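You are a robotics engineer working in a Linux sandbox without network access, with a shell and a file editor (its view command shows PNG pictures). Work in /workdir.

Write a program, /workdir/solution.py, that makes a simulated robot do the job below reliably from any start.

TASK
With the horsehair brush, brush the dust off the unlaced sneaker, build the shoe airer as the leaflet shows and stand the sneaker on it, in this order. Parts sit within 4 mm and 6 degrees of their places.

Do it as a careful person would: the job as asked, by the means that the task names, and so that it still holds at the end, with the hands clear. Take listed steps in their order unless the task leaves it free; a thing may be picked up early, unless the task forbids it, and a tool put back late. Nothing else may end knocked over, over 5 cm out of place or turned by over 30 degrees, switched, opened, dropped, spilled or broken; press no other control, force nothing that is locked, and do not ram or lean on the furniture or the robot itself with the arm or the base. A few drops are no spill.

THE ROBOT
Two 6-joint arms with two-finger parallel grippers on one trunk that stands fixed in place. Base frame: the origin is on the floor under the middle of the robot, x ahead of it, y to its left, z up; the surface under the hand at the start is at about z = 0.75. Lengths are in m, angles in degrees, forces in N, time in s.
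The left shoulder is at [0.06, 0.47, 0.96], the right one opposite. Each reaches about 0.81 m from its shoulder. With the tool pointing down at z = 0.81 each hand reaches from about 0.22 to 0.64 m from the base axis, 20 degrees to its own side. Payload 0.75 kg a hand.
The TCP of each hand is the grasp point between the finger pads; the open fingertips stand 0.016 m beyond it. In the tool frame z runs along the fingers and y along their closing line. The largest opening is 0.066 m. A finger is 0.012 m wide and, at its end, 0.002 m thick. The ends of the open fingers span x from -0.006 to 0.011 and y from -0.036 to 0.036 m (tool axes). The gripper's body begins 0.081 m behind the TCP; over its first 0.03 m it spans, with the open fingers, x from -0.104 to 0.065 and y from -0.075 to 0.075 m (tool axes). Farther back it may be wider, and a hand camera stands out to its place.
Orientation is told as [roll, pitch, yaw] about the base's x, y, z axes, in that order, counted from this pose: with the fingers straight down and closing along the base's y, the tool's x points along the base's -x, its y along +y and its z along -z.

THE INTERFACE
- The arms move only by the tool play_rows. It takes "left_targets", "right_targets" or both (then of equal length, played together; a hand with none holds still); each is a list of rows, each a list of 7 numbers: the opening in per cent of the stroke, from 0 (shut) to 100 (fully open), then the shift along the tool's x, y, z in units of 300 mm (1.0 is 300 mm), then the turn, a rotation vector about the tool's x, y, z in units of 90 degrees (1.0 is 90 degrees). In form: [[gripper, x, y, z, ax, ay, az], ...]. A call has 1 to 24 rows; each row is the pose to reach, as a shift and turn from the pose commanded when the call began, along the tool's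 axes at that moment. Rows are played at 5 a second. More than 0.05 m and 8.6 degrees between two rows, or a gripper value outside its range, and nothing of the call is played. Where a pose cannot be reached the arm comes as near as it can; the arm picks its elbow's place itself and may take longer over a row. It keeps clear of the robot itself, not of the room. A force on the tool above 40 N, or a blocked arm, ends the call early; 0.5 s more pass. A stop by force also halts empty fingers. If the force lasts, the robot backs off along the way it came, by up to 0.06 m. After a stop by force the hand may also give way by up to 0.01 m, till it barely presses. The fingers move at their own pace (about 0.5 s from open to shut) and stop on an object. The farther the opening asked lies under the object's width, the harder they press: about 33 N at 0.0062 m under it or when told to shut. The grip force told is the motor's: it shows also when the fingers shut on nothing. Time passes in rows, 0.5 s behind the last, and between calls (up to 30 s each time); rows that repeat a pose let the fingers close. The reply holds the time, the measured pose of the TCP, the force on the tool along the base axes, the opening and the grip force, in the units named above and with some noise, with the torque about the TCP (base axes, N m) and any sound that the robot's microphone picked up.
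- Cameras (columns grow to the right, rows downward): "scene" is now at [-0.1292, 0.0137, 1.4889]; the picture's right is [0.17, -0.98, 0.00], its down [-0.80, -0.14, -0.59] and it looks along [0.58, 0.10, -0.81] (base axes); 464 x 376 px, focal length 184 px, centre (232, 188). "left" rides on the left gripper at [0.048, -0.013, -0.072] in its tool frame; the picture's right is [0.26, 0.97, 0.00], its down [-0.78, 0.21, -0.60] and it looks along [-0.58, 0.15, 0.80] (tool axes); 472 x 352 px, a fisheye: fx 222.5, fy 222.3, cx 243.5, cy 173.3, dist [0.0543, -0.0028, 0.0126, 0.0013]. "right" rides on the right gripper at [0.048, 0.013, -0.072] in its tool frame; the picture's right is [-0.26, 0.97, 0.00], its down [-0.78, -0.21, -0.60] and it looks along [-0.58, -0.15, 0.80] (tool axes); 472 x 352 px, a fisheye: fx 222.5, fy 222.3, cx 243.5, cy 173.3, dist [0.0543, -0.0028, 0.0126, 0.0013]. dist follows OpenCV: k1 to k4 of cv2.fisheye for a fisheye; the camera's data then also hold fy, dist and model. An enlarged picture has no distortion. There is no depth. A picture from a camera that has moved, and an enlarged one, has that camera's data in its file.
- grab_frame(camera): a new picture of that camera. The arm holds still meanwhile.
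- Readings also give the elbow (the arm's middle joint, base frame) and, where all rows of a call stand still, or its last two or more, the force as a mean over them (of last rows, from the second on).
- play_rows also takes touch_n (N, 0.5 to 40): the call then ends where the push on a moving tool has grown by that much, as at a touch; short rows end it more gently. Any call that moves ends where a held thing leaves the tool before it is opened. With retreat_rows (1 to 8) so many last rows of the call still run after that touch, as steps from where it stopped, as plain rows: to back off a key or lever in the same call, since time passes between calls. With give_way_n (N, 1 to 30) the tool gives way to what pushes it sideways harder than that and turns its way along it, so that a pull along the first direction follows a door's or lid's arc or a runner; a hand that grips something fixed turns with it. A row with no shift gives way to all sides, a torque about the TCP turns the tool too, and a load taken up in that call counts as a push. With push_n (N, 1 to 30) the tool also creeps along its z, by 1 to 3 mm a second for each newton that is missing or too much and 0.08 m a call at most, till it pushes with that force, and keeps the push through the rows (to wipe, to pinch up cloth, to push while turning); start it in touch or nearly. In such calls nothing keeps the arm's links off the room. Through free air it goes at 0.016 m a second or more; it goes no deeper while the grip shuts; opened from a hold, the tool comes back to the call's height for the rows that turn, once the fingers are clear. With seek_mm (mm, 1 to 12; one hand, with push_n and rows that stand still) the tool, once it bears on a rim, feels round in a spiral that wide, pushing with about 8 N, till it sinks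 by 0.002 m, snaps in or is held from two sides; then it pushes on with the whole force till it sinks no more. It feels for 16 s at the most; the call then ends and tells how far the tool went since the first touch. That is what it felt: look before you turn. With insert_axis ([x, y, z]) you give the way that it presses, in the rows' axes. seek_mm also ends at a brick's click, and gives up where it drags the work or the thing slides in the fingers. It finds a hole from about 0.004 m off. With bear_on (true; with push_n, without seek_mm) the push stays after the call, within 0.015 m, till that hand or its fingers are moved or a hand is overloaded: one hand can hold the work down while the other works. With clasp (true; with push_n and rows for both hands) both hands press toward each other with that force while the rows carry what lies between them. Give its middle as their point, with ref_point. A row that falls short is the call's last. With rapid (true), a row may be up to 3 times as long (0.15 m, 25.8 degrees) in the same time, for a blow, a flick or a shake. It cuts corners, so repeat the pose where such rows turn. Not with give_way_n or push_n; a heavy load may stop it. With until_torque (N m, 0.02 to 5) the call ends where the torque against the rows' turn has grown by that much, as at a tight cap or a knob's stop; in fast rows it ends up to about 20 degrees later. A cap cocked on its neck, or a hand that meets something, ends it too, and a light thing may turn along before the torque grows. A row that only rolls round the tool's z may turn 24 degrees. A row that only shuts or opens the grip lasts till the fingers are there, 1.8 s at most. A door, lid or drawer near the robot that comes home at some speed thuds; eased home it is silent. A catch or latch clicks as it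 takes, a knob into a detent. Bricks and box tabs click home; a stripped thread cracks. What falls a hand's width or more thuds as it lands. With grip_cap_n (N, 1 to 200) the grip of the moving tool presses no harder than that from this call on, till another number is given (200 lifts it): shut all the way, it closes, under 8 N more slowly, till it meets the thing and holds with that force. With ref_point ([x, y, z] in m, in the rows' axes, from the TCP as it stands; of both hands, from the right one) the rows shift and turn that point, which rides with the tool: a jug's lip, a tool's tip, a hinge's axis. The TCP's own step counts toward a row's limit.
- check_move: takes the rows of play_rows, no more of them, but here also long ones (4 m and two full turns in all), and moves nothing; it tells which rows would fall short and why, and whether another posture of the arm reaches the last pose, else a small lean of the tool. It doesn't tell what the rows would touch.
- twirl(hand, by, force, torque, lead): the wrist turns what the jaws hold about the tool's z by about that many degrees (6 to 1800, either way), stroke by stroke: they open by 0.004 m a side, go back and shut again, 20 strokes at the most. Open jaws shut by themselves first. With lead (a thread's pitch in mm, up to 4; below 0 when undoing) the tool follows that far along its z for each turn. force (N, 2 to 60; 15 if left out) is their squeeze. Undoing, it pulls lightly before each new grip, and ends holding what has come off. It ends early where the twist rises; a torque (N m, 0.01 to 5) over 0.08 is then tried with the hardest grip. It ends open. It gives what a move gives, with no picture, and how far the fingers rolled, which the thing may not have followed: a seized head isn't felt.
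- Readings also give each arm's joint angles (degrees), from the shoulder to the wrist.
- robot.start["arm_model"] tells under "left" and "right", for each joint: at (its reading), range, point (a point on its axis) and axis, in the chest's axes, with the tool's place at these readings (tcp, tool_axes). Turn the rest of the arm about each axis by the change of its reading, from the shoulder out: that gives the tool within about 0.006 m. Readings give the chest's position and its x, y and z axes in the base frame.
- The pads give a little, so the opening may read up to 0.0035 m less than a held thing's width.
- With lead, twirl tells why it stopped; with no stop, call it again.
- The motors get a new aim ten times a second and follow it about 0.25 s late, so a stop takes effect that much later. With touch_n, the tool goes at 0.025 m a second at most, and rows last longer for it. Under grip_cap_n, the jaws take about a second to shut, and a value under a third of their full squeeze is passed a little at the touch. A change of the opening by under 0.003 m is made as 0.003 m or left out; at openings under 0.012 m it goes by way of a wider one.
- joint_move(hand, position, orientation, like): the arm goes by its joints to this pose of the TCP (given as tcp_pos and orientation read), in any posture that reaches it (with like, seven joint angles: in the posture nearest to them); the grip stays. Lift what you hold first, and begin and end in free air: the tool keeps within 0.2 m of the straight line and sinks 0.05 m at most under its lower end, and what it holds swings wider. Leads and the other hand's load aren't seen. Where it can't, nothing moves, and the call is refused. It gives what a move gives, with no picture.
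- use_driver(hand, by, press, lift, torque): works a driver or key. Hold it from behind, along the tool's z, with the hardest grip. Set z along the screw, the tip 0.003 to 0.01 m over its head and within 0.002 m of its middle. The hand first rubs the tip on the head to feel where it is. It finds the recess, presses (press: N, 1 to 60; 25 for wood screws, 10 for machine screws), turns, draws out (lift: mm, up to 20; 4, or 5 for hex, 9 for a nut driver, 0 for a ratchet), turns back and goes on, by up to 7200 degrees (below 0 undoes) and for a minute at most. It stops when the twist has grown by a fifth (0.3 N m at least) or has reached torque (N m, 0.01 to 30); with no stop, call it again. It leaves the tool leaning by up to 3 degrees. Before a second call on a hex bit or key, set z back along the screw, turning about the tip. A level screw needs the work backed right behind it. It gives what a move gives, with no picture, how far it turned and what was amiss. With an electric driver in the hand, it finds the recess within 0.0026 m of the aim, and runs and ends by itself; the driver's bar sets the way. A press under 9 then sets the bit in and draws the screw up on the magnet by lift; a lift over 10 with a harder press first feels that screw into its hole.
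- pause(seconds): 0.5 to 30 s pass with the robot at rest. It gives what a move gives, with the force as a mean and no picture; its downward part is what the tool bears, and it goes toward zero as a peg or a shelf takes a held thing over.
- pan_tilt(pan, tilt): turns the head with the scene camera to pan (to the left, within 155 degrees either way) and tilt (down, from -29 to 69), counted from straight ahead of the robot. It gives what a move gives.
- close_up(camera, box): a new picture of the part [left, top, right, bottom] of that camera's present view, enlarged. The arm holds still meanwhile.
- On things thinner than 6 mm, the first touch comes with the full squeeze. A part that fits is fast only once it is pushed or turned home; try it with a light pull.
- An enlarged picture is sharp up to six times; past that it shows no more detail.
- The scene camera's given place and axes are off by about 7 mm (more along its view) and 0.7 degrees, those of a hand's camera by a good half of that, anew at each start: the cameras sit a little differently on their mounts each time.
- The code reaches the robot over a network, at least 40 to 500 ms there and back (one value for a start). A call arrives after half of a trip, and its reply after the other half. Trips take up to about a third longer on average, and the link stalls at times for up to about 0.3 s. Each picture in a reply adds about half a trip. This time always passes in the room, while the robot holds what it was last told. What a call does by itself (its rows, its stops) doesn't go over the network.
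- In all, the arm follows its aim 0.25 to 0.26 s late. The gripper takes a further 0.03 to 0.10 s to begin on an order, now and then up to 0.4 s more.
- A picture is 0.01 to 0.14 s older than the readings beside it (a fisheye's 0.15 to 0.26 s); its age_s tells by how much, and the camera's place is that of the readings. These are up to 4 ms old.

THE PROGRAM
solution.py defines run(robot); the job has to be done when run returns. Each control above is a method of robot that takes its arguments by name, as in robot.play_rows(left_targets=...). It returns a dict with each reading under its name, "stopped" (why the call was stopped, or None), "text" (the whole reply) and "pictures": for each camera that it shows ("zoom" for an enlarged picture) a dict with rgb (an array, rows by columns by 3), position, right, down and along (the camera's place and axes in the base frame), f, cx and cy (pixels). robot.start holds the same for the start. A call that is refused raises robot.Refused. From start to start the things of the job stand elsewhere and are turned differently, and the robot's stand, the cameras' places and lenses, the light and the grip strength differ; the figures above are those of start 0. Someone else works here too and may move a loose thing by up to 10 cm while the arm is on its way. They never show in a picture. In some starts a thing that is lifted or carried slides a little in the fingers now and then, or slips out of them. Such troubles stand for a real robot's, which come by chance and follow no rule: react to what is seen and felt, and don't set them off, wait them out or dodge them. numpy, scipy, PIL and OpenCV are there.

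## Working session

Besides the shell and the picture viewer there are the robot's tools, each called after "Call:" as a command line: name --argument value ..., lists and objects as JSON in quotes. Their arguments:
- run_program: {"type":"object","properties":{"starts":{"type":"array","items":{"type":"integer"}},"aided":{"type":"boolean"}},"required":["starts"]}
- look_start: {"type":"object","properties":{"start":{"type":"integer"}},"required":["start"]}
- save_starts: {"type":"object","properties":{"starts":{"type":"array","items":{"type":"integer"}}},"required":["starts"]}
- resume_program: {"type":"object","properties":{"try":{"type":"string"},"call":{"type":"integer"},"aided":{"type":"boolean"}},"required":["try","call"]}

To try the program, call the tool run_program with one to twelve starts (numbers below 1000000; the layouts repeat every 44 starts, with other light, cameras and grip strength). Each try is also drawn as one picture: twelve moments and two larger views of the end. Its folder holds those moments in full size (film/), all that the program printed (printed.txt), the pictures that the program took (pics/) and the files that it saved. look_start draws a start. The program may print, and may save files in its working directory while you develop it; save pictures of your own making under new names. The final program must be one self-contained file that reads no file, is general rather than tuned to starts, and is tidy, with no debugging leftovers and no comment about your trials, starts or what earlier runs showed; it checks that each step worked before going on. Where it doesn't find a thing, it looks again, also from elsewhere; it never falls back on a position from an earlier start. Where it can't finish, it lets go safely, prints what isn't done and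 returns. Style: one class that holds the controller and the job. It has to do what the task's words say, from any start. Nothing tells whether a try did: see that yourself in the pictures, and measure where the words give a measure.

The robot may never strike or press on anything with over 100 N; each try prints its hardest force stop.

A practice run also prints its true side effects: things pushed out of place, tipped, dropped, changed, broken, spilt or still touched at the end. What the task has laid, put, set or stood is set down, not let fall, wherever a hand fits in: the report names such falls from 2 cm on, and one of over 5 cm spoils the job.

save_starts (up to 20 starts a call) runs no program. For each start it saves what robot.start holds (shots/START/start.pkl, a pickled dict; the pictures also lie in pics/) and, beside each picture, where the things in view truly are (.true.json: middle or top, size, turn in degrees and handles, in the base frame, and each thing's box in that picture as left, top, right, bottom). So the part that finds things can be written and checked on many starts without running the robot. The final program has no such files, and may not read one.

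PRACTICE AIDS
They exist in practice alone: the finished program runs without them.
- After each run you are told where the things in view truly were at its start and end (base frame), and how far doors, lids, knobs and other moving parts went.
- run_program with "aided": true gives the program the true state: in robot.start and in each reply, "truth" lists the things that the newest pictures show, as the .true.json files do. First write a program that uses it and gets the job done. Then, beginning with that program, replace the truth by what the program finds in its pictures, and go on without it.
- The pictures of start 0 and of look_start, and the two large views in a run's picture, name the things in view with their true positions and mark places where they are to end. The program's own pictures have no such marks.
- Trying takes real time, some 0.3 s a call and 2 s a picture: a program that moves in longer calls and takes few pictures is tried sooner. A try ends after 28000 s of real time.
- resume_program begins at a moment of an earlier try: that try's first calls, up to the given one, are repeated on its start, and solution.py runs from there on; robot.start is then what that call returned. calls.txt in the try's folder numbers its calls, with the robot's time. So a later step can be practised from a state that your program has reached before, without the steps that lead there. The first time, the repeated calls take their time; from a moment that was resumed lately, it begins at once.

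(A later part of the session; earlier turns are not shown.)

```bash
cd /workdir; cat src/a_head.py src/b_shapes.py src/d_fit.py
```

```text
"""Brush the dust off the unlaced sneaker, build the shoe airer, stand the sneaker on it.

The arms' readings are some millimetres and degrees off, so every grasp and every placing is
measured: shape models of the things are fitted to the edges in the scene camera's and the hand
cameras' pictures. The joints have friction, so the hands are brought to a pose by a servo on the
joint readings. Lengths are in metres, poses are 4 x 4 matrices.
"""
import bisect
import contextlib
import itertools
import math
import operator
from types import SimpleNamespace as Record

import cv2
import numpy as np
from scipy import ndimage

MM = 0.001
DEG = math.pi / 180
COST = operator.attrgetter('cost')


# ---------------------------------------------------------------- poses and frames

def turn(vector):
    """Rotation matrix of a rotation vector."""
    return cv2.Rodrigues(np.asarray(vector, float))[0]


def turn_of(matrix):
    """Rotation vector of a rotation matrix or a pose."""
    axis = (matrix[[2, 0, 1], [1, 2, 0]] - matrix[[1, 2, 0], [2, 0, 1]]) / 2
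    sine, cosine = math.hypot(*axis), (matrix[:3, :3].trace() - 1) / 2
    if sine < 1e-3 and cosine < 0:
        return cv2.Rodrigues(matrix[:3, :3])[0].ravel()
    return axis * math.atan2(sine, cosine) / max(sine, 1e-12)


def pose(place=(0, 0, 0), axes=None):
    result = np.eye(4)
    result[:3, 3] = place
    if axes is not None:
        result[:3, :3] = axes
    return result


def shift(x=0.0, y=0.0, z=0.0):
    return pose((x, y, z))


def spin(x=0.0, y=0.0, z=0.0):
    """A turn about x, then y, then z, in degrees."""
    return pose(axes=turn((0, 0, z * DEG)) @ turn((0, y * DEG, 0)) @ turn((x * DEG, 0, 0)))


def inverse(a):
    return pose(-a[:3, :3].T @ a[:3, 3], a[:3, :3].T)


def apply(a, points):
    return np.asarray(points, float) @ a[:3, :3].T + a[:3, 3]


def gap(a, b):
    """Shift and turn, along the common axes, that lead from pose a to pose b."""
    return np.r_[b[:3, 3] - a[:3, 3], turn_of(b[:3, :3] @ a[:3, :3].T)]


def moved(a, step):
    return pose(a[:3, 3] + step[:3], turn(step[3:]) @ a[:3, :3])


def nearest_axes(rows):
    """The rotation matrix nearest to three axes."""
    left, _, right = np.linalg.svd(np.array(rows, float).T)
    return left @ right


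def yaw_of(a):
    return math.atan2(a[1, 0], a[0, 0]) / DEG


def norm(vectors):
    return np.linalg.norm(vectors, axis=-1)


def unit(vectors):
    return vectors / (norm(vectors)[..., None] + 1e-12)


def angle_about(axis, a, b):
    """The turn about an axis that takes one direction toward another."""
    return math.atan2(np.linalg.det([axis, a, b]), a @ b - (axis @ a) * (axis @ b))


def frame(at=None, parent=None, shape=None, shades=False, **more):
    """A node in the tree of frames: a thing, a tool or a camera. It equals only itself.
    shades tells that what hangs on it may lie in deep shadow."""
    return Record(key=object(), at=np.eye(4) if at is None else at, parent=parent, shape=shape,
                  shades=shades, **more)


def make_thing(name, *shapes, **more):
    """A loose thing: a frame with its first shape, on which its other shapes hang."""
    thing = frame(None, None, shapes[0], name=name, home=None, **more)
    thing.corners = np.vstack([shape.corners for shape in shapes])
    thing.parts = [thing] + [frame(None, thing, shape) for shape in shapes[1:]]
    return thing


def world(node):
    return node.at if node.parent is None else world(node.parent) @ node.at


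def hangs_on(node, other):
    return node is not None and (node is other or hangs_on(node.parent, other))


def attach(node, parent):
    """Hang a frame on another parent and leave it where it is."""
    at = world(node)
    node.parent, node.at = parent, at if parent is None else inverse(world(parent)) @ at


def spread(shifts, turns):
    """Doubt about a pose along its own axes, from millimetres and degrees."""
    return np.diag(np.r_[np.broadcast_to(shifts, 3) * MM, np.broadcast_to(turns, 3) * DEG])


# ---------------------------------------------------------------- shapes

BEECH, PINE, SLATE, WALNUT = (220, 176, 118), (180, 152, 108), (75, 71, 62), (88, 60, 40)


def block(x, y, z):
    """The 8 corners of a box, from its ranges in millimetres."""
    return np.array(list(itertools.product(x, y, z)), float) * MM


def wedge(low, high):
    """The 8 corners of a block between two level rectangles, each (x range, y range, z) in mm."""
    return np.array([(end[0][i], end[1][j], end[2]) for i in (0, 1) for j in (0, 1)
                     for end in (low, high)], float) * MM


def loft(low, high):
    """Blocks between two rings, each a list of stations (x, right y, left y, z) in mm."""
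    rings = np.array([low, high], float) * MM
    return [np.array([ring[k + i, [0, 1 + j, 3]] for i in (0, 1) for j in (0, 1) for ring in rings])
            for k in range(len(low) - 1)]


def reach_into(planes, points):
    """How far points lie outside the nearest block (negative: inside)."""
    return (np.einsum('mfk,nk->nmf', planes[..., :3], points) - planes[..., 3]).max(2).min(1)


def make_shape(blocks, colour=None, pitch=8 * MM, glossy=False, swell=0, rough=0):
    """A union of convex blocks: their faces, and points along its edges. swell is the share by
    which it may look larger or smaller along its axes, rough how far its true edges may stray."""
    corners = np.array(blocks)
    cube = corners.reshape(-1, 2, 2, 2, 3)
    planes = []
    for axis, end in itertools.product((1, 2, 3), (0, 1)):
        face = cube.take(end, axis)
        normal = unit(np.cross(face[:, 1, 1] - face[:, 0, 0], face[:, 1, 0] - face[:, 0, 1]))
        middle = face.mean((1, 2))
        normal *= np.sign(((middle - corners.mean(1)) * normal).sum(1))[:, None]
        planes.append(np.c_[normal, (normal * middle).sum(1)])
    planes, points, tangents = np.stack(planes, 1), [], []
    for axis in (1, 2, 3):
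        for a, b in zip(cube.take(0, axis).reshape(-1, 3), cube.take(1, axis).reshape(-1, 3)):
            count = round(norm(b - a) / pitch)
            points += [a + (b - a) * (k + 0.5) / count for k in range(count)]
            tangents += [unit(b - a)] * count
    points, tangents = np.array(points), np.array(tangents)
    across = unit(np.cross(tangents, (0.31, 0.52, 0.83)))
    filled = sum(reach_into(planes, points + 0.1 * MM * (
        math.cos(a) * across + math.sin(a) * np.cross(tangents, across))) < 0
        for a in np.arange(12) * math.pi / 6)
    keep = np.flatnonzero(filled % 6)
    keep = keep[np.sort(np.unique(np.round(points[keep] / MM, 1), axis=0, return_index=True)[1])]
    corners = corners.reshape(-1, 3)
    return Record(planes=planes, points=points[keep], tangents=tangents[keep], pitch=pitch,
                  corners=corners, bounds=np.stack([corners.min(0), corners.max(0)]),
                  colour=colour, glossy=glossy, swell=swell, rough=rough)


def distance(a, b, enough):
    """How far two things are apart (negative: they overlap), but no more than is enough."""
    between = inverse(world(a)) @ world(b)
    for one, other, at in ((a, b, between), (b, a, inverse(between))):
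        low, high = one.shape.bounds + np.array([[-1], [1]]) * max(enough, 0)
        corners = apply(at, other.shape.corners)
        if (corners.max(0) < low).any() or (corners.min(0) > high).any():
            break
        points = apply(at, other.shape.points)
        near = points[((points > low) & (points < high)).all(1)]
        if len(near):
            enough = min(enough, reach_into(one.shape.planes, near).min())
    return enough


def bounds_of(things):
    """The lowest and the highest corner of each thing's box along the base's axes."""
    corners = [apply(world(thing), thing.shape.corners) for thing in things]
    return np.array([points.min(0) for points in corners]), np.array([points.max(0) for points in corners])


def misplaced(thing, goal):
    """How far a thing's corners are from where they should be, along each of the goal's axes."""
    corners = thing.shape.corners
    return np.abs(apply(inverse(goal) @ world(thing), corners) - corners).max(0)


# ---------------------------------------------------------------- pictures and model fitting

HUES = np.float32([[0.5, 3, 1.5], [0.5, -3, 1.5], [0.5, 0, -3]])  # weighs hue over brightness


def make_view(picture, camera, own=()):
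    """A picture with its lens, its camera's frame, its gradients and things only it shows."""
    rgb = np.asarray(picture['rgb'], np.float32)
    soft = cv2.GaussianBlur(rgb, (0, 0), 0.7)
    return Record(camera=camera, own=list(own), rgb=rgb, f=picture['f'], dist=picture.get('dist'),
                  focal=np.array([picture['f'], picture.get('fy', picture['f'])]),
                  centre=np.array([picture['cx'], picture['cy']]) - 0.5,
                  slopes=[cv2.Sobel(soft, -1, k, 1 - k, ksize=3, scale=1 / 8) for k in (1, 0)],
                  level=cv2.GaussianBlur(rgb.mean(2), (0, 0), 2) + 25)


def camera_pose(picture):
    return pose(picture['position'], nearest_axes([picture[k] for k in ('right', 'down', 'along')]))


def project(view, points):
    """Pixels of points in the base frame, and whether the picture covers them."""
    local = apply(inverse(world(view.camera)), points)
    radius = norm(local[..., :2]) + 1e-12
    angle = np.arctan2(radius, local[..., 2])
    if view.dist is None:
        out = np.tan(np.minimum(angle, 1.3))
    else:
        out = angle * np.polyval([*view.dist[::-1], 1], np.minimum(angle, 1.3) ** 2)
    pixels = local[..., :2] * (out / radius)[..., None] * view.focal + view.centre
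    size = np.array(view.rgb.shape[1::-1])
    return pixels, (angle < 1.08) & ((pixels > 2) & (pixels < size - 3)).all(-1)


def sample(image, pixels):
    return cv2.remap(image, pixels.astype(np.float32), None, cv2.INTER_LINEAR,
                     borderMode=cv2.BORDER_REPLICATE)


def cast(origin, rays, things):
    """Distance, index of the thing and face normal where each ray first meets a thing."""
    depth, index = np.full(len(rays), np.inf), np.full(len(rays), -1)
    normals = np.zeros((len(rays), 3))
    for k, thing in enumerate(things):
        at, planes = world(thing), thing.shape.planes
        start, ways = apply(inverse(at), origin), rays @ at[:3, :3]
        ends = (thing.shape.bounds - start)[:, None] / (ways + 1e-12)
        near = np.flatnonzero(ends.min(0).max(1) < np.minimum(ends.max(0).min(1), depth))
        rate = (ways[near] @ planes[..., :3].reshape(-1, 3).T).reshape(len(near), len(planes), 6)
        rate[rate == 0] = 1e-12
        length = (planes[..., 3] - planes[..., :3] @ start) / rate
        entry = np.where(rate < 0, length, -np.inf)
        first = entry.max(2)
        leave = np.where(rate > 0, length, np.inf).min(2)
        first[(first > leave) | (first < 0)] = np.inf
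        rows, best = np.arange(len(near)), first.argmin(1)
        face = planes[best, entry[rows, best].argmax(1), :3]
        hit = first[rows, best] < depth[near]
        depth[near[hit]], index[near[hit]] = first[rows, best][hit], k
        normals[near[hit]] = face[hit] @ at[:3, :3].T
    return depth, index, normals


def in_line(eye, a, b):
    """Whether much of one thing is seen from an eye where another one is."""
    core = apply(world(a), 0.7 * a.shape.points + 0.3 * a.corners.mean(0))[::3]
    return (cast(eye, unit(core - eye), b.parts)[1] >= 0).mean() > 0.35


def tones(things, index, normals):
    """The colours to expect where rays have met things; not a number where that isn't known."""
    colours = np.array([thing.shape.colour or (np.nan,) * 3 for thing in things] + [(np.nan,) * 3])
    return colours[index] * (0.7 + 0.3 * normals[..., 2:])


def visible_edges(view, things, wanted):
    """The edge points of the wanted things that a view shows, with the contrast to expect."""
    eye, things = world(view.camera)[:3, 3], things + view.own
    ranks = np.array([wanted.index(thing) if thing in wanted else -1 for thing in things] + [-1])
    found = [np.zeros((0, 10))]
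    for thing, rank in zip(things, ranks):
        if rank >= 0:
            at, shape = world(thing), thing.shape
            points, tangents = apply(at, shape.points), shape.tangents @ at[:3, :3].T
            spacing = shape.pitch * view.f * norm(np.cross(unit(points - eye), tangents))
            share = np.minimum(1, spacing / norm(points - eye) / 5)
            keep = project(view, points)[1] & (np.arange(len(points)) * 0.618034 % 1 < share)
            swell = (shape.points * shape.swell) @ at[:3, :3].T
            found.append(np.c_[points, tangents, swell, np.full(len(points), rank)][keep])
    points, tangents, swell, owner = np.split(np.vstack(found), [3, 6, 9], axis=1)
    owner = owner[:, 0].astype(int)
    away = norm(points - eye)
    aside = unit(np.cross(points - eye, tangents)) * (away / view.f)[:, None]
    depth, index, normals = (a.reshape(2, len(points), *a.shape[1:]) for a in cast(
        eye, unit(np.vstack([points - 1.3 * aside, points + 1.3 * aside]) - eye), things))
    tone = tones(things, index, normals)
    flat = (index[0] == index[1]) & ((normals[0] * normals[1]).sum(1) > 0.9)
    side, rows = (ranks[index[1]] == owner).astype(int), np.arange(len(points))
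    keep = (depth.min(0) > away * (1 - 6 / view.f) - MM) & (ranks[index[side, rows]] == owner) & ~flat
    contrast = (tone[1] - tone[0]) / (tone.mean((0, 2))[:, None] + 25)
    # A shadow can turn a somewhat brighter ground into a darker one: there only the hue counts.
    ratio, grey = tone[side, rows].sum(1) / tone[1 - side, rows].sum(1), unit(tone.sum(0))
    shaded = (index[0] != index[1]) & (normals[1 - side, rows, 2] > 0.98) & (abs(ratio - 0.75) < 0.25)
    contrast = np.nan_to_num(contrast - grey * (shaded * (contrast * grey).sum(1))[:, None])
    return Record(points=points[keep], tangents=tangents[keep], aside=aside[keep],
                  owner=owner[keep], contrast=contrast[keep], side=side[keep],
                  tone=tone[side, rows][keep], swell=swell[keep])


def edge_peaks(view, pixels, normals, contrast, vague, span):
    """Offsets and strengths of the four best colour steps across each model edge. Where gloss or
    shadow leave the colour vague, the step may also go the other way."""
    offsets = np.arange(-span, span + 1.0)
    line = pixels[:, None] + offsets[:, None] * normals[:, None]
    along = normals[:, None, ::-1] * (1, -1)
    slope = sum(sample(image, line + k * along) * normals[:, axis, None, None]
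                for axis, image in enumerate(view.slopes) for k in (-1.5, 0, 1.5)) / 3
    signed = (norm(contrast) > 0.2)[:, None]
    answer = np.where(signed, (slope * unit(contrast)[:, None]).sum(2), norm(slope))
    answer[vague] = np.maximum(answer, 0.7 * norm(slope))[vague]
    before, here, after = answer[:, :-2], answer[:, 1:-1], answer[:, 2:]
    strength = np.maximum(here, 0) / sample(view.level, line)[:, 1:-1]
    strength *= (here >= before) & (here > after)
    place = offsets[1:-1] + (after - before) / (2 * np.maximum(2 * here - before - after, 1e-6))
    best = np.argsort(-strength * np.exp(-(offsets[1:-1] / span) ** 2), axis=1)[:, :4]
    strength = np.take_along_axis(strength, best, 1)
    expected = np.where(signed, 0.03 + 0.04 * norm(contrast)[:, None], 0.06)
    return (np.take_along_axis(place, best, 1).clip(-span, span),
            strength ** 2 / (strength ** 2 + expected ** 2), signed[:, 0])


def linearise(views, things, wanted, free, doubt):
    """Edge offsets in all views, and how they change with the free frames' parameters and with
    the size of each wanted thing."""
    parts, rough = [], np.array([thing.shape.rough for thing in wanted])
    vague = np.array([thing.shape.glossy or bool(thing.parent and thing.parent.shades) for thing in wanted])
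    for view in views:
        edges = visible_edges(view, things, wanted)
        if not len(edges.points):
            continue
        pixels = project(view, edges.points)[0]
        rate = np.stack([project(view, edges.points + 1e-5 * axis)[0] - pixels
                         for axis in np.eye(3)], 2) / 1e-5
        normals = unit(np.einsum('nik,nk->ni', rate, edges.tangents))[:, ::-1] * (1, -1)
        pull = np.einsum('ni,nik->nk', normals, rate)
        sign = np.sign((pull * edges.aside).sum(1))[:, None]
        normals, pull = normals * sign, pull * sign
        columns = []
        for node, scale in free:
            at = world(node)
            moves = np.array([hangs_on(thing, node) for thing in wanted], float)[edges.owner]
            moves -= hangs_on(view.camera, node)
            lever = np.cross(edges.points - at[:3, 3], pull)
            columns.append(np.c_[pull @ at[:3, :3], lever @ at[:3, :3]] @ scale * moves[:, None])
        columns.append((pull * edges.swell).sum(1)[:, None] * np.eye(len(wanted))[edges.owner])
        slope = np.hstack(columns)
        blur = np.hypot(1, rough[edges.owner] * norm(pull))[:, None]
        span = int(min(max(2.5 * doubt * np.percentile(norm(slope), 98), 3 + 2 * blur.max()), 60))
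        places, *more = edge_peaks(view, pixels, normals, edges.contrast, vague[edges.owner], span)
        parts.append((slope / blur, places / blur, *more, edges.owner))
    return [np.concatenate(column) for column in zip(*parts)]


def fit(views, things, wanted, free, tries=1):
    """Move the free frames, each given as (frame, spread), till the models meet the pictures.

    Several guesses are drawn from the spreads and annealed side by side. The result tells for
    each wanted thing how many clear edge points it should show and how many of them were met, and
    what doubt is left.
    """
    homes = [node.at for node, _ in free]
    cuts = np.cumsum([scale.shape[1] for _, scale in free])
    state = np.zeros(cuts[-1])
    result = Record(met=np.zeros(len(wanted)), count=np.zeros(len(wanted)), support=0)
    for doubt, count in ((1.0, tries), (0.1, 1), (0.0, 1)):
        measured = linearise(views, things, wanted, free, doubt)
        if not measured:
            return result
        slope, places, strengths, signed, owner = measured
        slope = slope[:, slope.any(0) | (np.arange(slope.shape[1]) < cuts[-1])]
        state = np.pad(state[:cuts[-1]], (0, slope.shape[1] - cuts[-1]))
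        identity, weight = np.eye(len(state)), np.where(signed, 0.3, 0.15)
        steps = np.random.default_rng(0).normal(size=(count, len(state)))
        steps[0] = 0
        widest = np.clip(doubt * np.median(norm(slope)) * (0.3 if count > 1 else 0.7), 1.2, 8)
        for width in np.geomspace(widest, 0.8, 10 if doubt else 5):
            errors = places - (steps @ slope.T)[..., None]
            belief = strengths * np.exp(-0.5 * (errors / width) ** 2)
            total = belief.sum(2) + 0.1
            normal = (slope.T * (weight * (1 - 0.1 / total))[:, None]) @ slope / width ** 2
            force = (weight * (belief * errors).sum(2) / total) @ slope / width ** 2
            steps += np.linalg.solve(normal + identity, (force - state - steps)[..., None])[..., 0]
        scores = np.log(total / 0.1) @ weight - 0.5 * norm(state + steps) ** 2
        best = scores.argmax()
        state += steps[best]
        for (node, scale), home, part in zip(free, homes, np.split(state, cuts)):
            node.at = home @ moved(np.eye(4), scale @ part)
    met = (strengths * (np.abs(errors[best]) < 1.3)).max(1) > 0.3
    result.met, result.count = (np.bincount(owner, a, len(wanted)) for a in (met & signed, signed))
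    rates = slope[:, :2].T ** 2 * signed
    spare = 2 * rates.max()
    result.support = ((rates @ met + spare) / (rates.sum(1) + spare + 1e-9)).min()
    left = np.linalg.inv(normal[best] + identity)
    result.doubt = [scale @ left[end - scale.shape[1]:end, end - scale.shape[1]:end] @ scale.T
                    for (_, scale), end in zip(free, cuts)]
    return result


def search(view, things, thing, extent, grain, yaws, count):
    """The likeliest poses of a thing that stands within an extent of where it is put, with scores.

    The picture is mapped onto level planes. There the colours and the steps in colour that the
    model should show at its edges are compared, for each place and each turn.
    """
    home, eye = thing.at, world(view.camera)[:3, 3]
    centre, size = home[:3, 3], np.round(np.array(extent) / grain).astype(int)
    border = round((norm(thing.shape.corners).max() + 0.04) / grain)
    cells = np.stack(np.meshgrid(*(np.arange(-n - border, n + border + 1) for n in size), [0],
                                 indexing='ij'), -1)[:, :, 0] * grain
    soft = cv2.GaussianBlur(view.rgb, (0, 0), 0.5 * grain * view.f / norm(centre - eye))
    levels = np.array([(*centre[:2], TABLE_TOP + z) for z in np.arange(0.011, 0.14, 0.016)])
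    planes = [np.log(sample(soft, project(view, level + cells)[0]) + 25) for level in levels]
    rays = unit(levels[0] + cells[::7, ::7].reshape(-1, 3) - eye)
    expected = np.log(tones(things, *cast(eye, rays, things)[1:]) + 25)
    light = np.nanmedian(planes[0][::7, ::7].reshape(-1, 3) - expected, axis=0)
    scores = np.zeros((len(yaws), *2 * size + 1), np.float32)
    for score, yaw in zip(scores, yaws):
        thing.at = pose(centre, spin(z=yaw)[:3, :3] @ home[:3, :3])
        edges = visible_edges(view, things, thing.parts)
        for k in np.linspace(0, len(edges.side) - 1, 80 if len(edges.side) else 0).astype(int):
            level = np.abs(levels[:, 2] - edges.points[k, 2]).argmin()
            rays = edges.points[k] + np.outer((0, 1), edges.aside[k]) - eye
            spot, beside = (eye - centre + rays * (levels[level] - eye)[2] / rays[:, 2:])[:, :2] / grain
            starts = np.round(spot + border + np.outer((-1.5, 1.5), unit(beside - spot))).astype(int)
            seen = [planes[level][a:a + len(score), b:b + score.shape[1]] for a, b in starts]
            weights = np.float32(edges.contrast[k] / (0.04 + 0.3 * norm(edges.contrast[k]) ** 2))
            wrong = (seen[edges.side[k]] - np.float32(light + np.log(edges.tone[k] + 25))) @ HUES
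            score += np.clip((seen[1] - seen[0]) @ weights, -0.5, 1) + np.maximum(1 - norm(wrong), -0.5)
    thing.at, places = home, []
    for _ in range(count):
        k, row, column = np.unravel_index(scores.argmax(), scores.shape)
        x, y = (np.array([row, column]) - size) * grain
        places.append((scores.max() / 160, pose(centre + (x, y, 0), spin(z=yaws[k])[:3, :3] @ home[:3, :3])))
        near = np.abs(np.sin((np.array(yaws) - yaws[k]) * DEG)) < 0.4
        scores[near, max(row - 8, 0):row + 9, max(column - 8, 0):column + 9] = -np.inf
    return places
```

```bash
cd /workdir; cat wrap.py; ls runs/035_start25; grep -v '  m \|off place' runs/035_start25/dev.txt | head -150; nproc
```

```text
# ======== dev wrapper
import pickle, traceback, time as _time
np.set_printoptions(precision=2,suppress=True,linewidth=200)
def mmdeg(g): return np.r_[g[:3]/MM,g[3:]/DEG].round(1)
def P(a): return '(%.0f %.0f %.1f y%.1f)'%(*(a[:3,3]/MM),yaw_of(a))
class Spy:
    def __init__(s,robot): s._r=robot; s.start=robot.start; s.Refused=robot.Refused; s.log=[('start',{},robot.start)]; s.n=0
    def __getattr__(s,name):
        def f(**kw):
            r=getattr(s._r,name)(**kw); s.log.append((name,kw,r)); s.n+=1
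            if r.get('clock',0)>globals().get('MAX_CLOCK',1e9): raise KeyboardInterrupt
            if r.get('stopped'): log('STOP',r['stopped'][:150])
            return r
        return f
LOG=[]; SPY=[None]; HV=[]
def log(*a): LOG.append('#%d '%SPY[0].n+' '.join(str(x) for x in a))
def truth(r):
    T={}
    for x in r.get('truth') or []: T.setdefault(x['name'],[]).append(x)
    return T
def draw(view,things,wanted=None,s=2,gamma=.7):
    im=(255*(view.rgb[:,:,::-1]/255.)**gamma).astype(np.uint8); im=cv2.resize(im,None,fx=s,fy=s,interpolation=cv2.INTER_CUBIC)
    e=visible_edges(view,things,wanted or things)
    if len(e.points):
      for p,c in zip(project(view,e.points)[0],e.contrast):
        x,y=np.round((p+.5)*s-.5).astype(int); im[y:y+2,x:x+2]=(0,0,255) if norm(c)>.2 else (255,255,0)
    return im
_fit=fit; LAST=[None]
def fit(views,things,wanted,free,tries=1):
    r=_fit(views,things,wanted,free,tries); LAST[0]=(r,wanted); return r
TN={'side':'notched airer side','slat':'airer slat','heel stop':'heel stop','brush':'horsehair brush','sneaker':'unlaced sneaker','foot':'airer foot','board':'airer parts board'}
class Dev(ShoeCare):
    tfoot=None
    def err(s,thing):
        """estimate minus truth, relative to the foot (mm), from the newest picture"""
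        for n,kw,r in s.robot.log[:-3:-1] if hasattr(s.robot,'log') else []:
            T=truth(r)
            if 'airer foot' in T: s.tfoot=T['airer foot'][0]
            if T.get(TN[thing.name]) and s.tfoot:
                c=apply(world(thing),(thing.corners.min(0)+thing.corners.max(0))/2)-world(s.foot)[:3,3]+(0,0,BOARD_TOP)
                f=np.r_[s.tfoot['centre'][:2],0]; t=min(T[TN[thing.name]],key=lambda t:norm(np.array(t['centre'])-f-c)); tc=np.array(t['centre'])-f
                return 'TRUE(%.0f %.0f %.0f y%.0f t%.0f) err(%.1f %.1f %.1f)'%(*tc/MM,t['yaw'],t['tilt'],*(c-tc)/MM)
        return ''
    def measure(self,views,things,loose,arm=None,*a,**kw):
        t0=_time.process_time(); before=[n.at.copy() for n,_ in loose]; tb=arm.tool.at.copy() if arm else None; thing=things[0]
        ok=super().measure(views,things,loose,arm,*a,**kw); n=self.robot.n; r,wanted=LAST[0]
        cnt=['%d/%d'%(r.met[own].sum(),r.count[own].sum()) for own in ([p in t.parts for p in wanted] for t in things)]
        log(' m',thing.name,'OK' if ok else 'BAD',*cnt,'s%.2f'%r.support,P(world(thing)),self.err(thing),'tool%s'%mmdeg(gap(tb,arm.tool.at)) if arm else '',*['%s%s'%(getattr(x,'name',''),mmdeg(gap(b,x.at))) for b,(x,_) in zip(before,loose)][:2],'%.1fs'%(_time.process_time()-t0))
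        ims=[draw(v,self.in_sight(),wanted) for v in views]; h=max(i.shape[0] for i in ims)
        cv2.imwrite('m%04d_%d.jpg'%(n,getattr(self,'_k',0)),np.hstack([np.pad(i,((0,h-i.shape[0]),(0,0),(0,0))) for i in ims]),[1,85]); self._k=getattr(self,'_k',0)+1
        return ok
    def find(s,group,*a,**k):
        log('FIND',group[0].name); t0=_time.process_time(); super().find(group,*a,**k); log('FOUND',*[P(world(t))+'up%s'%world(t)[:3,2]+s.err(t) for t in group],'%.0fs'%(_time.process_time()-t0))
    def pick(s,thing,way):
        log('PICK',thing.name,way.arm.name,'cost %.1f'%way.cost,'grasp',mmdeg(gap(DOWN,way.grasp.at)).round(),'lean %.0f'%(turn_of(way.lean)[0]/DEG),'t=%.0f'%s.clock()); super().pick(thing,way); log(' picked w=%.1f'%(way.arm.width/MM))
    def put(s,arm,place):
        log('PUT',arm.held.name,arm.name,P(inverse(world(s.foot))@world(place))); s._place=place; super().put(arm,place)
    def watch_load(s,arm,place=None):
        v=s._v=super().watch_load(arm,place)
        if place: log('  off place',rel(world(place),world(arm.held)),'F',s.force(arm))
        return v
    def release(s,arm,place):
        thing=arm.held; super().release(arm,place); log('RELEASED',thing.name,'off',rel(world(place),world(thing)),'misplaced',(misplaced(thing,world(place))/MM).round(1),s.err(thing),'t=%.0f'%s.clock())
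    def last(s,key):
        return next((r[key] for n,kw,r in s.robot.log[::-1] if key in r),0)
    def clock(s): return s.last('clock')
    def force(s,arm): return np.round(s.last(arm.name+'_force')).astype(int)
    def clean(s,patch):
        s._h=[]; super().clean(patch); d=np.diff(s._h,axis=0).reshape(len(s._h)-1,-1)
        log('CLEAN',s.patches.index(patch),'gain %.3f'%patch.gain,(np.nanmedian(d,1)*1000).round(),np.isfinite(d).sum(1),'holds',*[mmdeg(gap(np.eye(4),a.hold.at)).round() for a in s.arms],'t=%.0f'%s.clock())
    def hues(s,p):
        h=super().hues(p); s._h.append(h); v=s._v
        HV.append(dict(kind='hue',n=s.robot.n,patch=s.patches.index(p),rgb=v.rgb.astype(np.uint8),f=v.f,centre=v.centre,at=inverse(world(s.sneaker))@world(v.camera),world=world(s.sneaker),hold=s.arms[0].hold.at,tool=s.arms[0].tool.at,g=s.sneaker.at))
        return h
    def rub(s,p,b,d):
        R=s.arms[1]; e=dict(kind='rub',n=s.robot.n,patch=s.patches.index(p),brush=b,depth=d,hold=R.hold.at.copy(),g=s.brush.at,world=world(s.sneaker),errors=R.errors.copy()); HV.append(e); super().rub(p,b,d); e['hold2']=R.hold.at.copy(); e['n2']=s.robot.n
    def station(s,p):
        t0=_time.process_time(); w=super().station(p); log('STATION',s.patches.index(p),'cost %.1f'%w.cost,P(w.at),'%.0fs'%(_time.process_time()-t0)); return w
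    def recover(s):
        log('RECOVER')
        try: super().recover()
        except Exception as e: log('TROUBLE in recover',repr(e),where(e)); raise
    def insist(s,step):
        def logged():
            try: return step()
            except Exception as e:
                log('TROUBLE',repr(e),where(e),'t=%.0f'%s.clock()); s.troubles=getattr(s,'troubles',0)+1; checkpoint(s,'t%d'%s.troubles)
                if s.troubles>=globals().get('MAX_TROUBLES',99): raise KeyboardInterrupt
                raise
        checkpoint(s,step.__name__); return super().insist(logged)
def where(e): return '<'.join(f.name for f in traceback.extract_tb(e.__traceback__)[:0:-1])
def checkpoint(s,name):
    pickle.dump({k:v for k,v in s.__dict__.items() if k not in('robot','_v')},open('cp_%s.pkl'%name,'wb')); log('CHECKPOINT',name)
def renew(s):
    """give a checkpoint's things the present shapes and kinds"""
    for ts,shapes,kind in (([s.board],[BOARD,CLEATS],FIXTURE_KIND),([s.foot],[FOOT],FIXTURE_KIND),(s.sides,[SIDE],SIDE_KIND),([s.heel_stop],[HEEL_STOP],HEEL_STOP_KIND),(s.slats,[SLAT],SLAT_KIND),([s.brush],BRUSH,BRUSH_KIND),([s.sneaker],SNEAKER,SNEAKER_KIND)):
        for t in ts:
            t.__dict__.update(kind)
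            for p,sh in zip(t.parts,shapes): p.shape=sh
    for p,sh in zip(s.room[:2]+s.room[-1:],(TABLE,PLATFORM,KEEP_OUT)): p.shape=sh
    for a in s.arms:
        for p,sh in zip(a.body+[a.pod],FINGERS+KNUCKLES+[PALM,FOREARM,CAMERA_POD]): p.shape=sh
    s.shunned=[]; s.lost=[]; s.platform=s.room[1]
    for a in s.arms:
        if a.held and not getattr(a,'grasp',0): a.grasp=a.held.grasps[0]
def shot(name,*views):
    ims=[(255*(v.rgb[:,:,::-1]/255.)**.8).astype(np.uint8) for v in views]; h=max(i.shape[0] for i in ims)
    cv2.imwrite('s_%s.png'%name,np.hstack([np.pad(i,((0,h-i.shape[0]),(0,0),(0,0))) for i in ims]))
def look(s,arm,aim,d,dist,half=.12,off=(-12,0)):
    d=unit(np.array(d,float)); best=None
    for roll in range(0,360,20):
        x=unit(np.cross(d,(0,0,1.))); C=pose(aim-d*dist,np.array([x,np.cross(d,x),d]).T)@spin(z=roll)@spin(*off)
        t=C@inverse(arm.camera.at); q=joints_for(arm,t)
        if q is None or t[2,2]>-.1: continue
        if (best is None or -t[2,2]>best[0]) and s.clearance(arm,q,arm.width)>.022: best=(-t[2,2],t)
    if not best: log('no look'); return []
    s.travel(arm,best[1]); v=s.hand_view(arm); h=np.array([472,352])*half; c=np.clip(project(v,aim)[0],h,np.array([472,352])-h)
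    return [v,make_view(s.robot.close_up(camera=arm.name,box=np.r_[c-h,c+h].tolist())['pictures']['zoom'],arm.camera)]
def tru(s,name):
    for n,kw,r in s.robot.log[::-1]:
        t=truth(r).get(name)
        if t: return [{k:x[k] for k in ('centre','yaw','tilt','foot_top_z') if k in x} for x in t]
def rel(a,b): return mmdeg(gap(np.eye(4),inverse(a)@b))
def run(robot):
    spy=SPY[0]=Spy(robot)
    if 'RESUME' in globals(): s=Dev.__new__(Dev); s.__dict__.update(pickle.load(open(RESUME,'rb'))); s.robot=spy; renew(s)
    else: s=Dev(spy)
    try: experiment(s,truth(robot.start))
    except KeyboardInterrupt: print('too many troubles')
    except Exception: print(traceback.format_exc()); log(traceback.format_exc())
    finally:
        checkpoint(s,'end'); pickle.dump(HV,open('hv.pkl','wb')); pickle.dump(spy.log,open('log.pkl','wb')); open('dev.txt','w').write('\n'.join(LOG)+'\n')
calls.txt
cp_brush_sneaker.pkl
cp_build_airer.pkl
cp_end.pkl
cp_prepare.pkl
cp_return_brush.pkl
cp_stand_sneaker.pkl
cp_t1.pkl
dev.txt
film
film.png
hv.pkl
log.pkl
m0021_0.jpg
m0028_1.jpg
m0031_2.jpg
m0034_3.jpg
m0038_4.jpg
m0041_5.jpg
m0044_6.jpg
m0046_7.jpg
m0050_8.jpg
m0053_9.jpg
m0061_10.jpg
m0062_11.jpg
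m0065_12.jpg
m0068_13.jpg
m0073_14.jpg
m0077_15.jpg
m0088_16.jpg
m0089_17.jpg
m0093_18.jpg
m0102_19.jpg
m0103_20.jpg
m0112_21.jpg
m0113_22.jpg
m0122_23.jpg
m0123_24.jpg
m0127_25.jpg
m0136_26.jpg
m0137_27.jpg
m0141_28.jpg
m0150_29.jpg
m0151_30.jpg
m0155_31.jpg
m0164_32.jpg
m0165_33.jpg
m0169_34.jpg
m0179_35.jpg
m0180_36.jpg
m0184_37.jpg
m0194_38.jpg
m0195_39.jpg
m0199_40.jpg
m0211_41.jpg
m0212_42.jpg
m0216_43.jpg
m0228_44.jpg
m0229_45.jpg
m0233_46.jpg
m0243_47.jpg
m0244_48.jpg
m0248_49.jpg
m0257_50.jpg
m0258_51.jpg
m0262_52.jpg
m0272_53.jpg
m0273_54.jpg
m0277_55.jpg
m0286_56.jpg
m0287_57.jpg
m0291_58.jpg
m0300_59.jpg
m0301_60.jpg
m0305_61.jpg
m0314_62.jpg
m0315_63.jpg
m0319_64.jpg
m0328_65.jpg
m0329_66.jpg
m0332_67.jpg
m0335_68.jpg
m0338_69.jpg
m0342_70.jpg
m0343_71.jpg
m0346_72.jpg
m0349_73.jpg
m0354_74.jpg
m0359_75.jpg
m0359_76.jpg
m0359_77.jpg
m0368_78.jpg
m0369_79.jpg
m0375_80.jpg
m0384_81.jpg
m0385_82.jpg
m0394_83.jpg
m0395_84.jpg
m0404_85.jpg
m0405_86.jpg
m0408_87.jpg
m0411_88.jpg
m0414_89.jpg
m0418_90.jpg
m0423_91.jpg
m0427_92.jpg
m0431_93.jpg
m0435_94.jpg
m0436_95.jpg
m0437_96.jpg
m0438_97.jpg
m0439_98.jpg
m0440_99.jpg
m0441_100.jpg
m0442_101.jpg
m0443_102.jpg
m0444_103.jpg
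m0445_104.jpg
m0446_105.jpg
m0447_106.jpg
m0450_107.jpg
m0453_108.jpg
m0460_109.jpg
m0461_110.jpg
m0464_111.jpg
m0467_112.jpg
m0472_113.jpg
m0477_114.jpg
m0488_115.jpg
m0489_116.jpg
m0499_117.jpg
m0500_118.jpg
m0504_119.jpg
m0516_120.jpg
m0517_121.jpg
m0521_122.jpg
m0531_123.jpg
m0532_124.jpg
m0536_125.jpg
m0546_126.jpg
m0547_127.jpg
m0551_128.jpg
m0560_129.jpg
m0561_130.jpg
m0566_131.jpg
m0576_132.jpg
m0577_133.jpg
m0577_134.jpg
m0577_135.jpg
m0577_136.jpg
m0577_137.jpg
m0577_138.jpg
m0577_139.jpg
m0587_140.jpg
m0588_141.jpg
m0592_142.jpg
m0601_143.jpg
m0602_144.jpg
m0602_145.jpg
m0602_146.jpg
m0606_147.jpg
m0606_148.jpg
m0606_149.jpg
m0606_150.jpg
m0606_151.jpg
m0606_152.jpg
m0606_153.jpg
m0615_154.jpg
m0616_155.jpg
m0616_156.jpg
m0616_157.jpg
m0616_158.jpg
m0616_159.jpg
m0616_160.jpg
m0616_161.jpg
m0620_162.jpg
m0620_163.jpg
m0620_164.jpg
m0620_165.jpg
m0620_166.jpg
m0620_167.jpg
m0620_168.jpg
m0620_169.jpg
m0629_170.jpg
m0630_171.jpg
m0630_172.jpg
m0630_173.jpg
m0630_174.jpg
m0630_175.jpg
m0630_176.jpg
m0630_177.jpg
m0639_178.jpg
m0640_179.jpg
m0640_180.jpg
m0640_181.jpg
m0640_182.jpg
m0640_183.jpg
m0640_184.jpg
m0640_185.jpg
m0649_186.jpg
m0650_187.jpg
m0650_188.jpg
m0650_189.jpg
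m0650_190.jpg
m0650_191.jpg
m0650_192.jpg
m0650_193.jpg
m0654_194.jpg
m0654_195.jpg
m0654_196.jpg
m0654_197.jpg
m0654_198.jpg
m0654_199.jpg
m0654_200.jpg
m0663_201.jpg
m0664_202.jpg
m0664_203.jpg
m0664_204.jpg
m0664_205.jpg
m0664_206.jpg
m0664_207.jpg
m0664_208.jpg
m0667_209.jpg
m0670_210.jpg
m0673_211.jpg
m0677_212.jpg
m0682_213.jpg
m0686_214.jpg
m0690_215.jpg
m0695_216.jpg
m0696_217.jpg
m0697_218.jpg
m0700_219.jpg
m0703_220.jpg
m0710_221.jpg
m0714_222.jpg
m0718_223.jpg
m0722_224.jpg
m0726_225.jpg
m0730_226.jpg
m0734_227.jpg
m0738_228.jpg
m0742_229.jpg
m0746_230.jpg
m0747_231.jpg
m0750_232.jpg
m0753_233.jpg
m0760_234.jpg
m0764_235.jpg
m0768_236.jpg
m0772_237.jpg
m0773_238.jpg
m0776_239.jpg
m0779_240.jpg
m0787_241.jpg
m0791_242.jpg
m0795_243.jpg
m0799_244.jpg
m0802_245.jpg
m0805_246.jpg
m0812_247.jpg
m0816_248.jpg
m0820_249.jpg
m0824_250.jpg
m0825_251.jpg
m0828_252.jpg
m0831_253.jpg
m0838_254.jpg
m0842_255.jpg
m0846_256.jpg
m0850_257.jpg
m0853_258.jpg
m0856_259.jpg
m0863_260.jpg
m0867_261.jpg
m0871_262.jpg
m0875_263.jpg
m0876_264.jpg
m0879_265.jpg
m0882_266.jpg
m0889_267.jpg
m0893_268.jpg
m0897_269.jpg
m0902_270.jpg
m0903_271.jpg
m0906_272.jpg
m0909_273.jpg
m0916_274.jpg
m0920_275.jpg
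m0924_276.jpg
m0928_277.jpg
m0929_278.jpg
m0932_279.jpg
m0935_280.jpg
m0942_281.jpg
m0946_282.jpg
m0950_283.jpg
m0954_284.jpg
m0955_285.jpg
m0958_286.jpg
m0961_287.jpg
m0968_288.jpg
m0972_289.jpg
m0976_290.jpg
m0980_291.jpg
m0981_292.jpg
m0982_293.jpg
m0983_294.jpg
m0984_295.jpg
m0985_296.jpg
m0986_297.jpg
m0987_298.jpg
m0990_299.jpg
m0993_300.jpg
m0999_301.jpg
m1002_302.jpg
m1005_303.jpg
m1009_304.jpg
m1010_305.jpg
m1013_306.jpg
m1016_307.jpg
m1023_308.jpg
m1026_309.jpg
m1029_310.jpg
m1033_311.jpg
pics
printed.txt
solution.py
#0 CHECKPOINT prepare
#21 FIND slat
#22 FOUND (306 -128 756.0 y0.7)up[0. 0. 1.] (307 -171 756.0 y0.5)up[0. 0. 1.] (308 -257 756.0 y0.5)up[0. 0. 1.] (307 -214 756.0 y0.5)up[0. 0. 1.] (308 -300 756.0 y0.7)up[0. 0. 1.] 4s
#22 FIND heel stop
#23 FOUND (309 -344 756.0 y0.4)up[0. 0. 1.] 3s
#23 FIND brush
#24 FOUND (484 -56 750.0 y69.1)up[0. 0. 1.] 1s
#24 FIND sneaker
#25 FOUND (567 194 749.0 y-65.8)up[0. 0. 1.] 2s
#45 CHECKPOINT brush_sneaker
#46 PICK brush right cost 2.5 grasp [ 38.   0.  37.   0. -12.   0.] lean -8 t=87
#56  picked w=40.0
#62 PICK sneaker left cost 13.0 grasp [-65.  35.  79.   9.  -9.   8.] lean 0 t=112
#71  picked w=6.9
#73 STATION 0 cost 2.5 (405 142 822.2 y47.6) 2s
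#89 CLEAN 0 gain 0.026 [26.] [64] holds [-2.  0. -4. -1.  3. -1.] [ 3. -0. -0. -1. -0.  0.] t=169
#89 STATION 1 cost 2.1 (265 142 887.2 y67.1) 2s
#123 CLEAN 1 gain 0.046 [-0.  0. 46.] [64 64 64] holds [-1. -0. -6. -2.  2. -1.] [ 4.  1.  2.  4. -3. -1.] t=259
#123 STATION 2 cost 1.7 (405 142 823.5 y13.3) 1s
#137 CLEAN 2 gain 0.036 [36.] [64] holds [-2.  1. -6. -1.  2. -0.] [ 6.  1.  3.  4. -7. -1.] t=294
#137 STATION 3 cost 1.0 (405 72 823.0 y-6.3) 1s
#151 CLEAN 3 gain 0.029 [29.] [64] holds [-2.  0. -6. -2.  3. -0.] [ 6.  1.  3.  3. -7. -1.] t=326
#151 STATION 4 cost 1.5 (405 2 816.1 y-50.2) 1s
#165 CLEAN 4 gain 0.030 [30.] [64] holds [-1.  0. -6. -1.  2. -0.] [ 6.  1.  3.  3. -7. -1.] t=359
#165 STATION 5 cost 0.8 (405 2 800.0 y-49.7) 1s
#180 CLEAN 5 gain 0.033 [33.] [32] holds [-2.  0. -6. -2.  3. -0.] [ 7.  1.  2.  4. -8. -1.] t=394
#180 STATION 6 cost 1.8 (405 2 829.6 y-54.9) 1s
#195 CLEAN 6 gain 0.034 [34.] [39] holds [-1.  0. -7. -1.  2.  0.] [  9.   1.   4.   4. -14.  -0.] t=430
#195 STATION 7 cost 0.8 (405 2 800.0 y-52.2) 0s
#212 CLEAN 7 gain 0.043 [43.] [43] holds [-1.  0. -6. -2.  3. -0.] [  9.   0.   4.   3. -15.  -0.] t=468
#212 STATION 8 cost 1.8 (405 2 829.4 y-55.1) 1s
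#229 CLEAN 8 gain 0.056 [56.] [42] holds [-1.  0. -6. -1.  2.  1.] [ 10.   0.   5.   4. -18.  -0.] t=506
#229 STATION 9 cost 1.0 (405 2 800.0 y-80.3) 0s
#244 CLEAN 9 gain 0.031 [31.] [58] holds [-2.  0. -6. -2.  2. -0.] [ 10.   0.   6.   6. -22.   0.] t=542
#244 STATION 10 cost 1.6 (335 2 825.0 y-64.1) 1s
#258 CLEAN 10 gain 0.051 [51.] [64] holds [-2.  0. -6. -0.  2.  0.] [ 10.   0.   6.   7. -22.  -0.] t=573
#258 STATION 11 cost 1.0 (335 2 800.0 y-50.7) 0s
#273 CLEAN 11 gain 0.042 [42.] [55] holds [-2.  0. -6. -2.  4. -0.] [ 10.   0.   6.   6. -22.  -0.] t=605
#273 STATION 12 cost 1.4 (405 2 822.0 y-72.5) 1s
#287 CLEAN 12 gain 0.032 [32.] [64] holds [-2.  0. -8. -6.  4.  0.] [ 11.   0.   6.   6. -22.  -0.] t=634
#287 STATION 13 cost 0.5 (405 2 800.0 y-86.2) 0s
#301 CLEAN 13 gain 0.032 [32.] [64] holds [-2.  0. -8. -3.  4.  0.] [ 11.   0.   6.   6. -22.  -0.] t=661
#301 STATION 14 cost 1.1 (405 72 830.0 y-116.2) 1s
#315 CLEAN 14 gain 0.032 [32.] [64] holds [-2.  0. -7. -2.  5. -0.] [ 11.   0.   6.   6. -22.  -0.] t=691
#315 STATION 15 cost 0.6 (405 72 800.0 y-106.1) 0s
#329 CLEAN 15 gain 0.039 [39.] [64] holds [-2.  0. -8. -2.  5. -0.] [ 11.   0.   6.   6. -23.  -0.] t=719
#329 PUT sneaker left (220 220 -6.0 y-75.0)
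#342 RELEASED sneaker off [3.9 3.  0.  0.  0.  0.6] misplaced [4.4 4.2 0. ]  t=739
#343 PICK sneaker left cost 15.3 grasp [-65. -35.  79.  -9.  -9.  -8.] lean 0 t=739
#352  picked w=7.5
#354 STATION 16 cost 3.6 (265 142 894.8 y113.3) 5s
#369 CLEAN 16 gain 0.040 [40.] [64] holds [ 1.  0.  0. -1. 20. -0.] [ 11.   0.   6.   6. -22.  -0.] t=797
#369 STATION 17 cost 6.4 (265 2 895.3 y-173.1) 5s
#405 CLEAN 17 gain 0.000 [nan nan nan] [0 0 0] holds [-2. -0. -0.  2. 22. -0.] [ 12.   0.   8.   7. -31.   0.] t=889
#405 TROUBLE RuntimeError('the brush or the sneaker has slid in the fingers') clean<clean<brush_sneaker t=889
#405 CHECKPOINT t1
#405 RECOVER
#405 PUT sneaker left (224 217 -6.0 y-74.3)
#418 RELEASED sneaker off [1.1 2.7 0.  0.  0.  0.3] misplaced [1.4 3.3 0. ]  t=912
#418 PUT brush right (0 -60 4.0 y-90.0)
#435 RELEASED brush off [-1.1  0.9  0.   0.   0.  -0.4] misplaced [1.3 1.3 0. ]  t=937
#447 PICK brush right cost 1.4 grasp [ -43.    0.   36.    5.   -0. -180.] lean 0 t=937
#456  picked w=39.0
#461 PICK sneaker left cost 17.3 grasp [-65. -35.  79.  -9.  -9.  -8.] lean 0 t=962
#470  picked w=7.7
#472 STATION 18 cost 3.8 (265 142 879.3 y87.7) 4s
#500 CLEAN 18 gain 0.022 [22. -0.] [38 38] holds [-1. -0. -3. -3.  1.  1.] [-0. -0. -0.  1. -3.  1.] t=1061
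#500 STATION 19 cost 2.7 (265 142 879.8 y85.5) 3s
#517 CLEAN 19 gain 0.032 [32.] [53] holds [-1. -0. -3. -2.  2.  1.] [ 0. -0. -0.  2. -4.  1.] t=1103
#517 STATION 20 cost 2.5 (265 142 880.6 y96.3) 1s
#532 CLEAN 20 gain 0.049 [49.] [43] holds [-1. -0. -4. -2.  2.  1.] [ 0. -0. -0.  1. -4.  1.] t=1140
#532 STATION 21 cost 3.4 (265 142 878.0 y108.2) 4s
#547 CLEAN 21 gain 0.044 [44.] [61] holds [-2. -0. -3. -3.  2.  1.] [ 0. -0. -0.  2. -4.  1.] t=1177
#547 STATION 22 cost 4.4 (265 142 892.4 y118.5) 7s
#561 CLEAN 22 gain 0.027 [27.] [64] holds [-1. -0. -4. -3.  2.  1.] [ 0. -0. -0.  2. -4.  1.] t=1214
#561 STATION 23 cost 3.1 (335 72 817.5 y-178.1) 2s
#588 CLEAN 23 gain 0.020 [18.  3.] [39 41] holds [-1. -0. -5. -1.  4.  1.] [ 1. -0. -1.  3. -4.  1.] t=1284
#588 STATION 24 cost 1.2 (335 72 818.8 y-175.0) 1s
#602 CLEAN 24 gain 0.033 [33.] [57] holds [-1. -1. -8.  0.  7.  0.] [ 1. -0. -1.  2. -4.  0.] t=1312
#602 STATION 25 cost 1.4 (405 142 800.0 y-144.1) 0s
#616 CLEAN 25 gain 0.035 [35.] [64] holds [-2. -1. -5.  0. 15. -1.] [ 1. -0. -1.  2. -5.  0.] t=1344
#616 STATION 26 cost 1.2 (335 72 830.0 y-144.1) 1s
#650 CLEAN 26 gain 0.011 [26. 10.  1.] [5 6 6] holds [-3. -2. -6.  1. 18. -2.] [ 2. -0. -1.  2. -9.  0.] t=1430
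#650 STATION 27 cost 1.1 (335 72 800.0 y-138.1) 0s
#664 CLEAN 27 gain 0.043 [43.] [64] holds [-3. -2. -7.  1. 18. -2.] [  2.  -0.  -1.   2. -11.   0.] t=1466
#664 PUT sneaker left (190 220 -6.0 y-90.0)
#677 RELEASED sneaker off [ 1.3  3.   0.   0.   0.  -2.6] misplaced [3.6 9.  0. ]  t=1496
#677 CHECKPOINT return_brush
#677 PUT brush right (164 -80 -6.0 y68.6)
#695 RELEASED brush off [ 1.2 -4.3  0.   0.   0.  -0.2] misplaced [1.3 4.5 0. ]  t=1524
#695 CHECKPOINT build_airer
#697 PICK side left cost 0.9 grasp [ -0.  -4.  52.   0.   0. -90.] lean 0 t=1524
#706  picked w=7.2
#706 PUT side left (58 0 4.0 y-0.0)
#746 RELEASED side off [ 0.9 -0.3  0.   0.   0.   0. ] misplaced [1.  0.3 0. ]  t=1589
#747 PICK side left cost 0.7 grasp [ -0.  -4.  52.   0.   0. -90.] lean 0 t=1589
#756  picked w=7.2
#756 PUT side left (-58 0 4.0 y0.0)
#772 RELEASED side off [ 0.6 -0.6  0.   0.   0.   0.2] misplaced [1.  0.6 0. ]  t=1629
#773 PICK heel stop right cost 17.7 grasp [-25.   0.  39.   0. -10.   0.] lean -24 t=1629
#782  picked w=14.0
#782 PUT heel stop right (0 22 50.4 y0.1)
#799 RELEASED heel stop off [ 0.3  1.6  0.   0.   0.  -0.1] misplaced [0.3 1.7 0. ]  t=1676
#799 PICK heel stop left cost 0.9 grasp [ 4.  0. 38.  0.  0.  0.] lean 0 t=1676
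#808  picked w=14.0
#808 PUT heel stop left (0 110 38.3 y0.1)
#824 RELEASED heel stop off [2.1 0.2 0.  0.  0.  0.2] misplaced [2.1 0.5 0. ]  t=1712
#825 PICK slat right cost 11.3 grasp [ 4.  0. 21.  0.  0.  0.] lean 0 t=1712
#834  picked w=13.8
#834 PUT slat right (-0 -22 56.5 y0.1)
#850 RELEASED slat off [ 0.2 -0.2  0.   0.   0.  -0. ] misplaced [0.2 0.2 0. ]  t=1770
#850 PICK slat left cost 5.5 grasp [ 4.  0. 21.  0.  0.  0.] lean 0 t=1770
#859  picked w=13.8
#859 PUT slat left (0 66 44.4 y0.1)
#875 RELEASED slat off [ 1.8 -0.2  0.   0.   0.  -0.1] misplaced [1.8 0.4 0. ]  t=1808
#876 PICK slat right cost 2.9 grasp [  1.   0.  23.   0. -10.   0.] lean 0 t=1808
#885  picked w=13.8
#885 PUT slat right (-0 22 50.4 y0.1)
#902 RELEASED slat off [ 0.5  0.4  0.   0.   0.  -0.4] misplaced [0.6 0.9 0. ]  t=1848
#903 PICK slat right cost 2.1 grasp [ 4.  0. 21.  0.  0.  0.] lean 0 t=1848
#912  picked w=13.8
#912 PUT slat right (0 -22 56.5 y0.1)
#928 RELEASED slat off [-1.2 -0.2  0.   0.   0.  -0.3] misplaced [1.2 0.5 0. ]  t=1885
#929 PICK slat right cost 2.1 grasp [ 4.  0. 21.  0.  0.  0.] lean 0 t=1885
#938  picked w=13.8
#938 PUT slat right (0 -66 62.6 y0.1)
#954 RELEASED slat off [-0.8  0.4  0.   0.   0.  -0.6] misplaced [0.8 1.2 0. ]  t=1922
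#955 PICK slat right cost 2.8 grasp [ 4.  0. 21.  0.  0.  0.] lean -10 t=1922
#964  picked w=13.8
#964 PUT slat right (0 -110 68.6 y0.1)
#980 RELEASED slat off [-1.6 -0.3  0.   0.   0.   0. ] misplaced [1.6 0.3 0. ]  t=1959
#986 CHECKPOINT stand_sneaker
#987 PICK sneaker left cost 8.6 grasp [-78.  36.  78.   8.   1.   8.] lean 0 t=1959
#996  picked w=10.7
#996 PUT sneaker left (0 -34 72.9 y-90.0)
#1009 RELEASED sneaker off [4.4 6.1 0.  0.  0.  0.2] misplaced [4.6 6.5 0. ]  t=2001
#1010 PICK sneaker left cost 8.2 grasp [-78.  36.  78.   8.   1.   8.] lean 0 t=2001
#1020  picked w=9.2
#1020 PUT sneaker left (0 -34 72.9 y-90.0)
#1033 RELEASED sneaker off [ 5.4  3.2  0.   0.   0.  -0. ] misplaced [5.5 3.3 0. ]  t=2039
#1033 CHECKPOINT end
2
```

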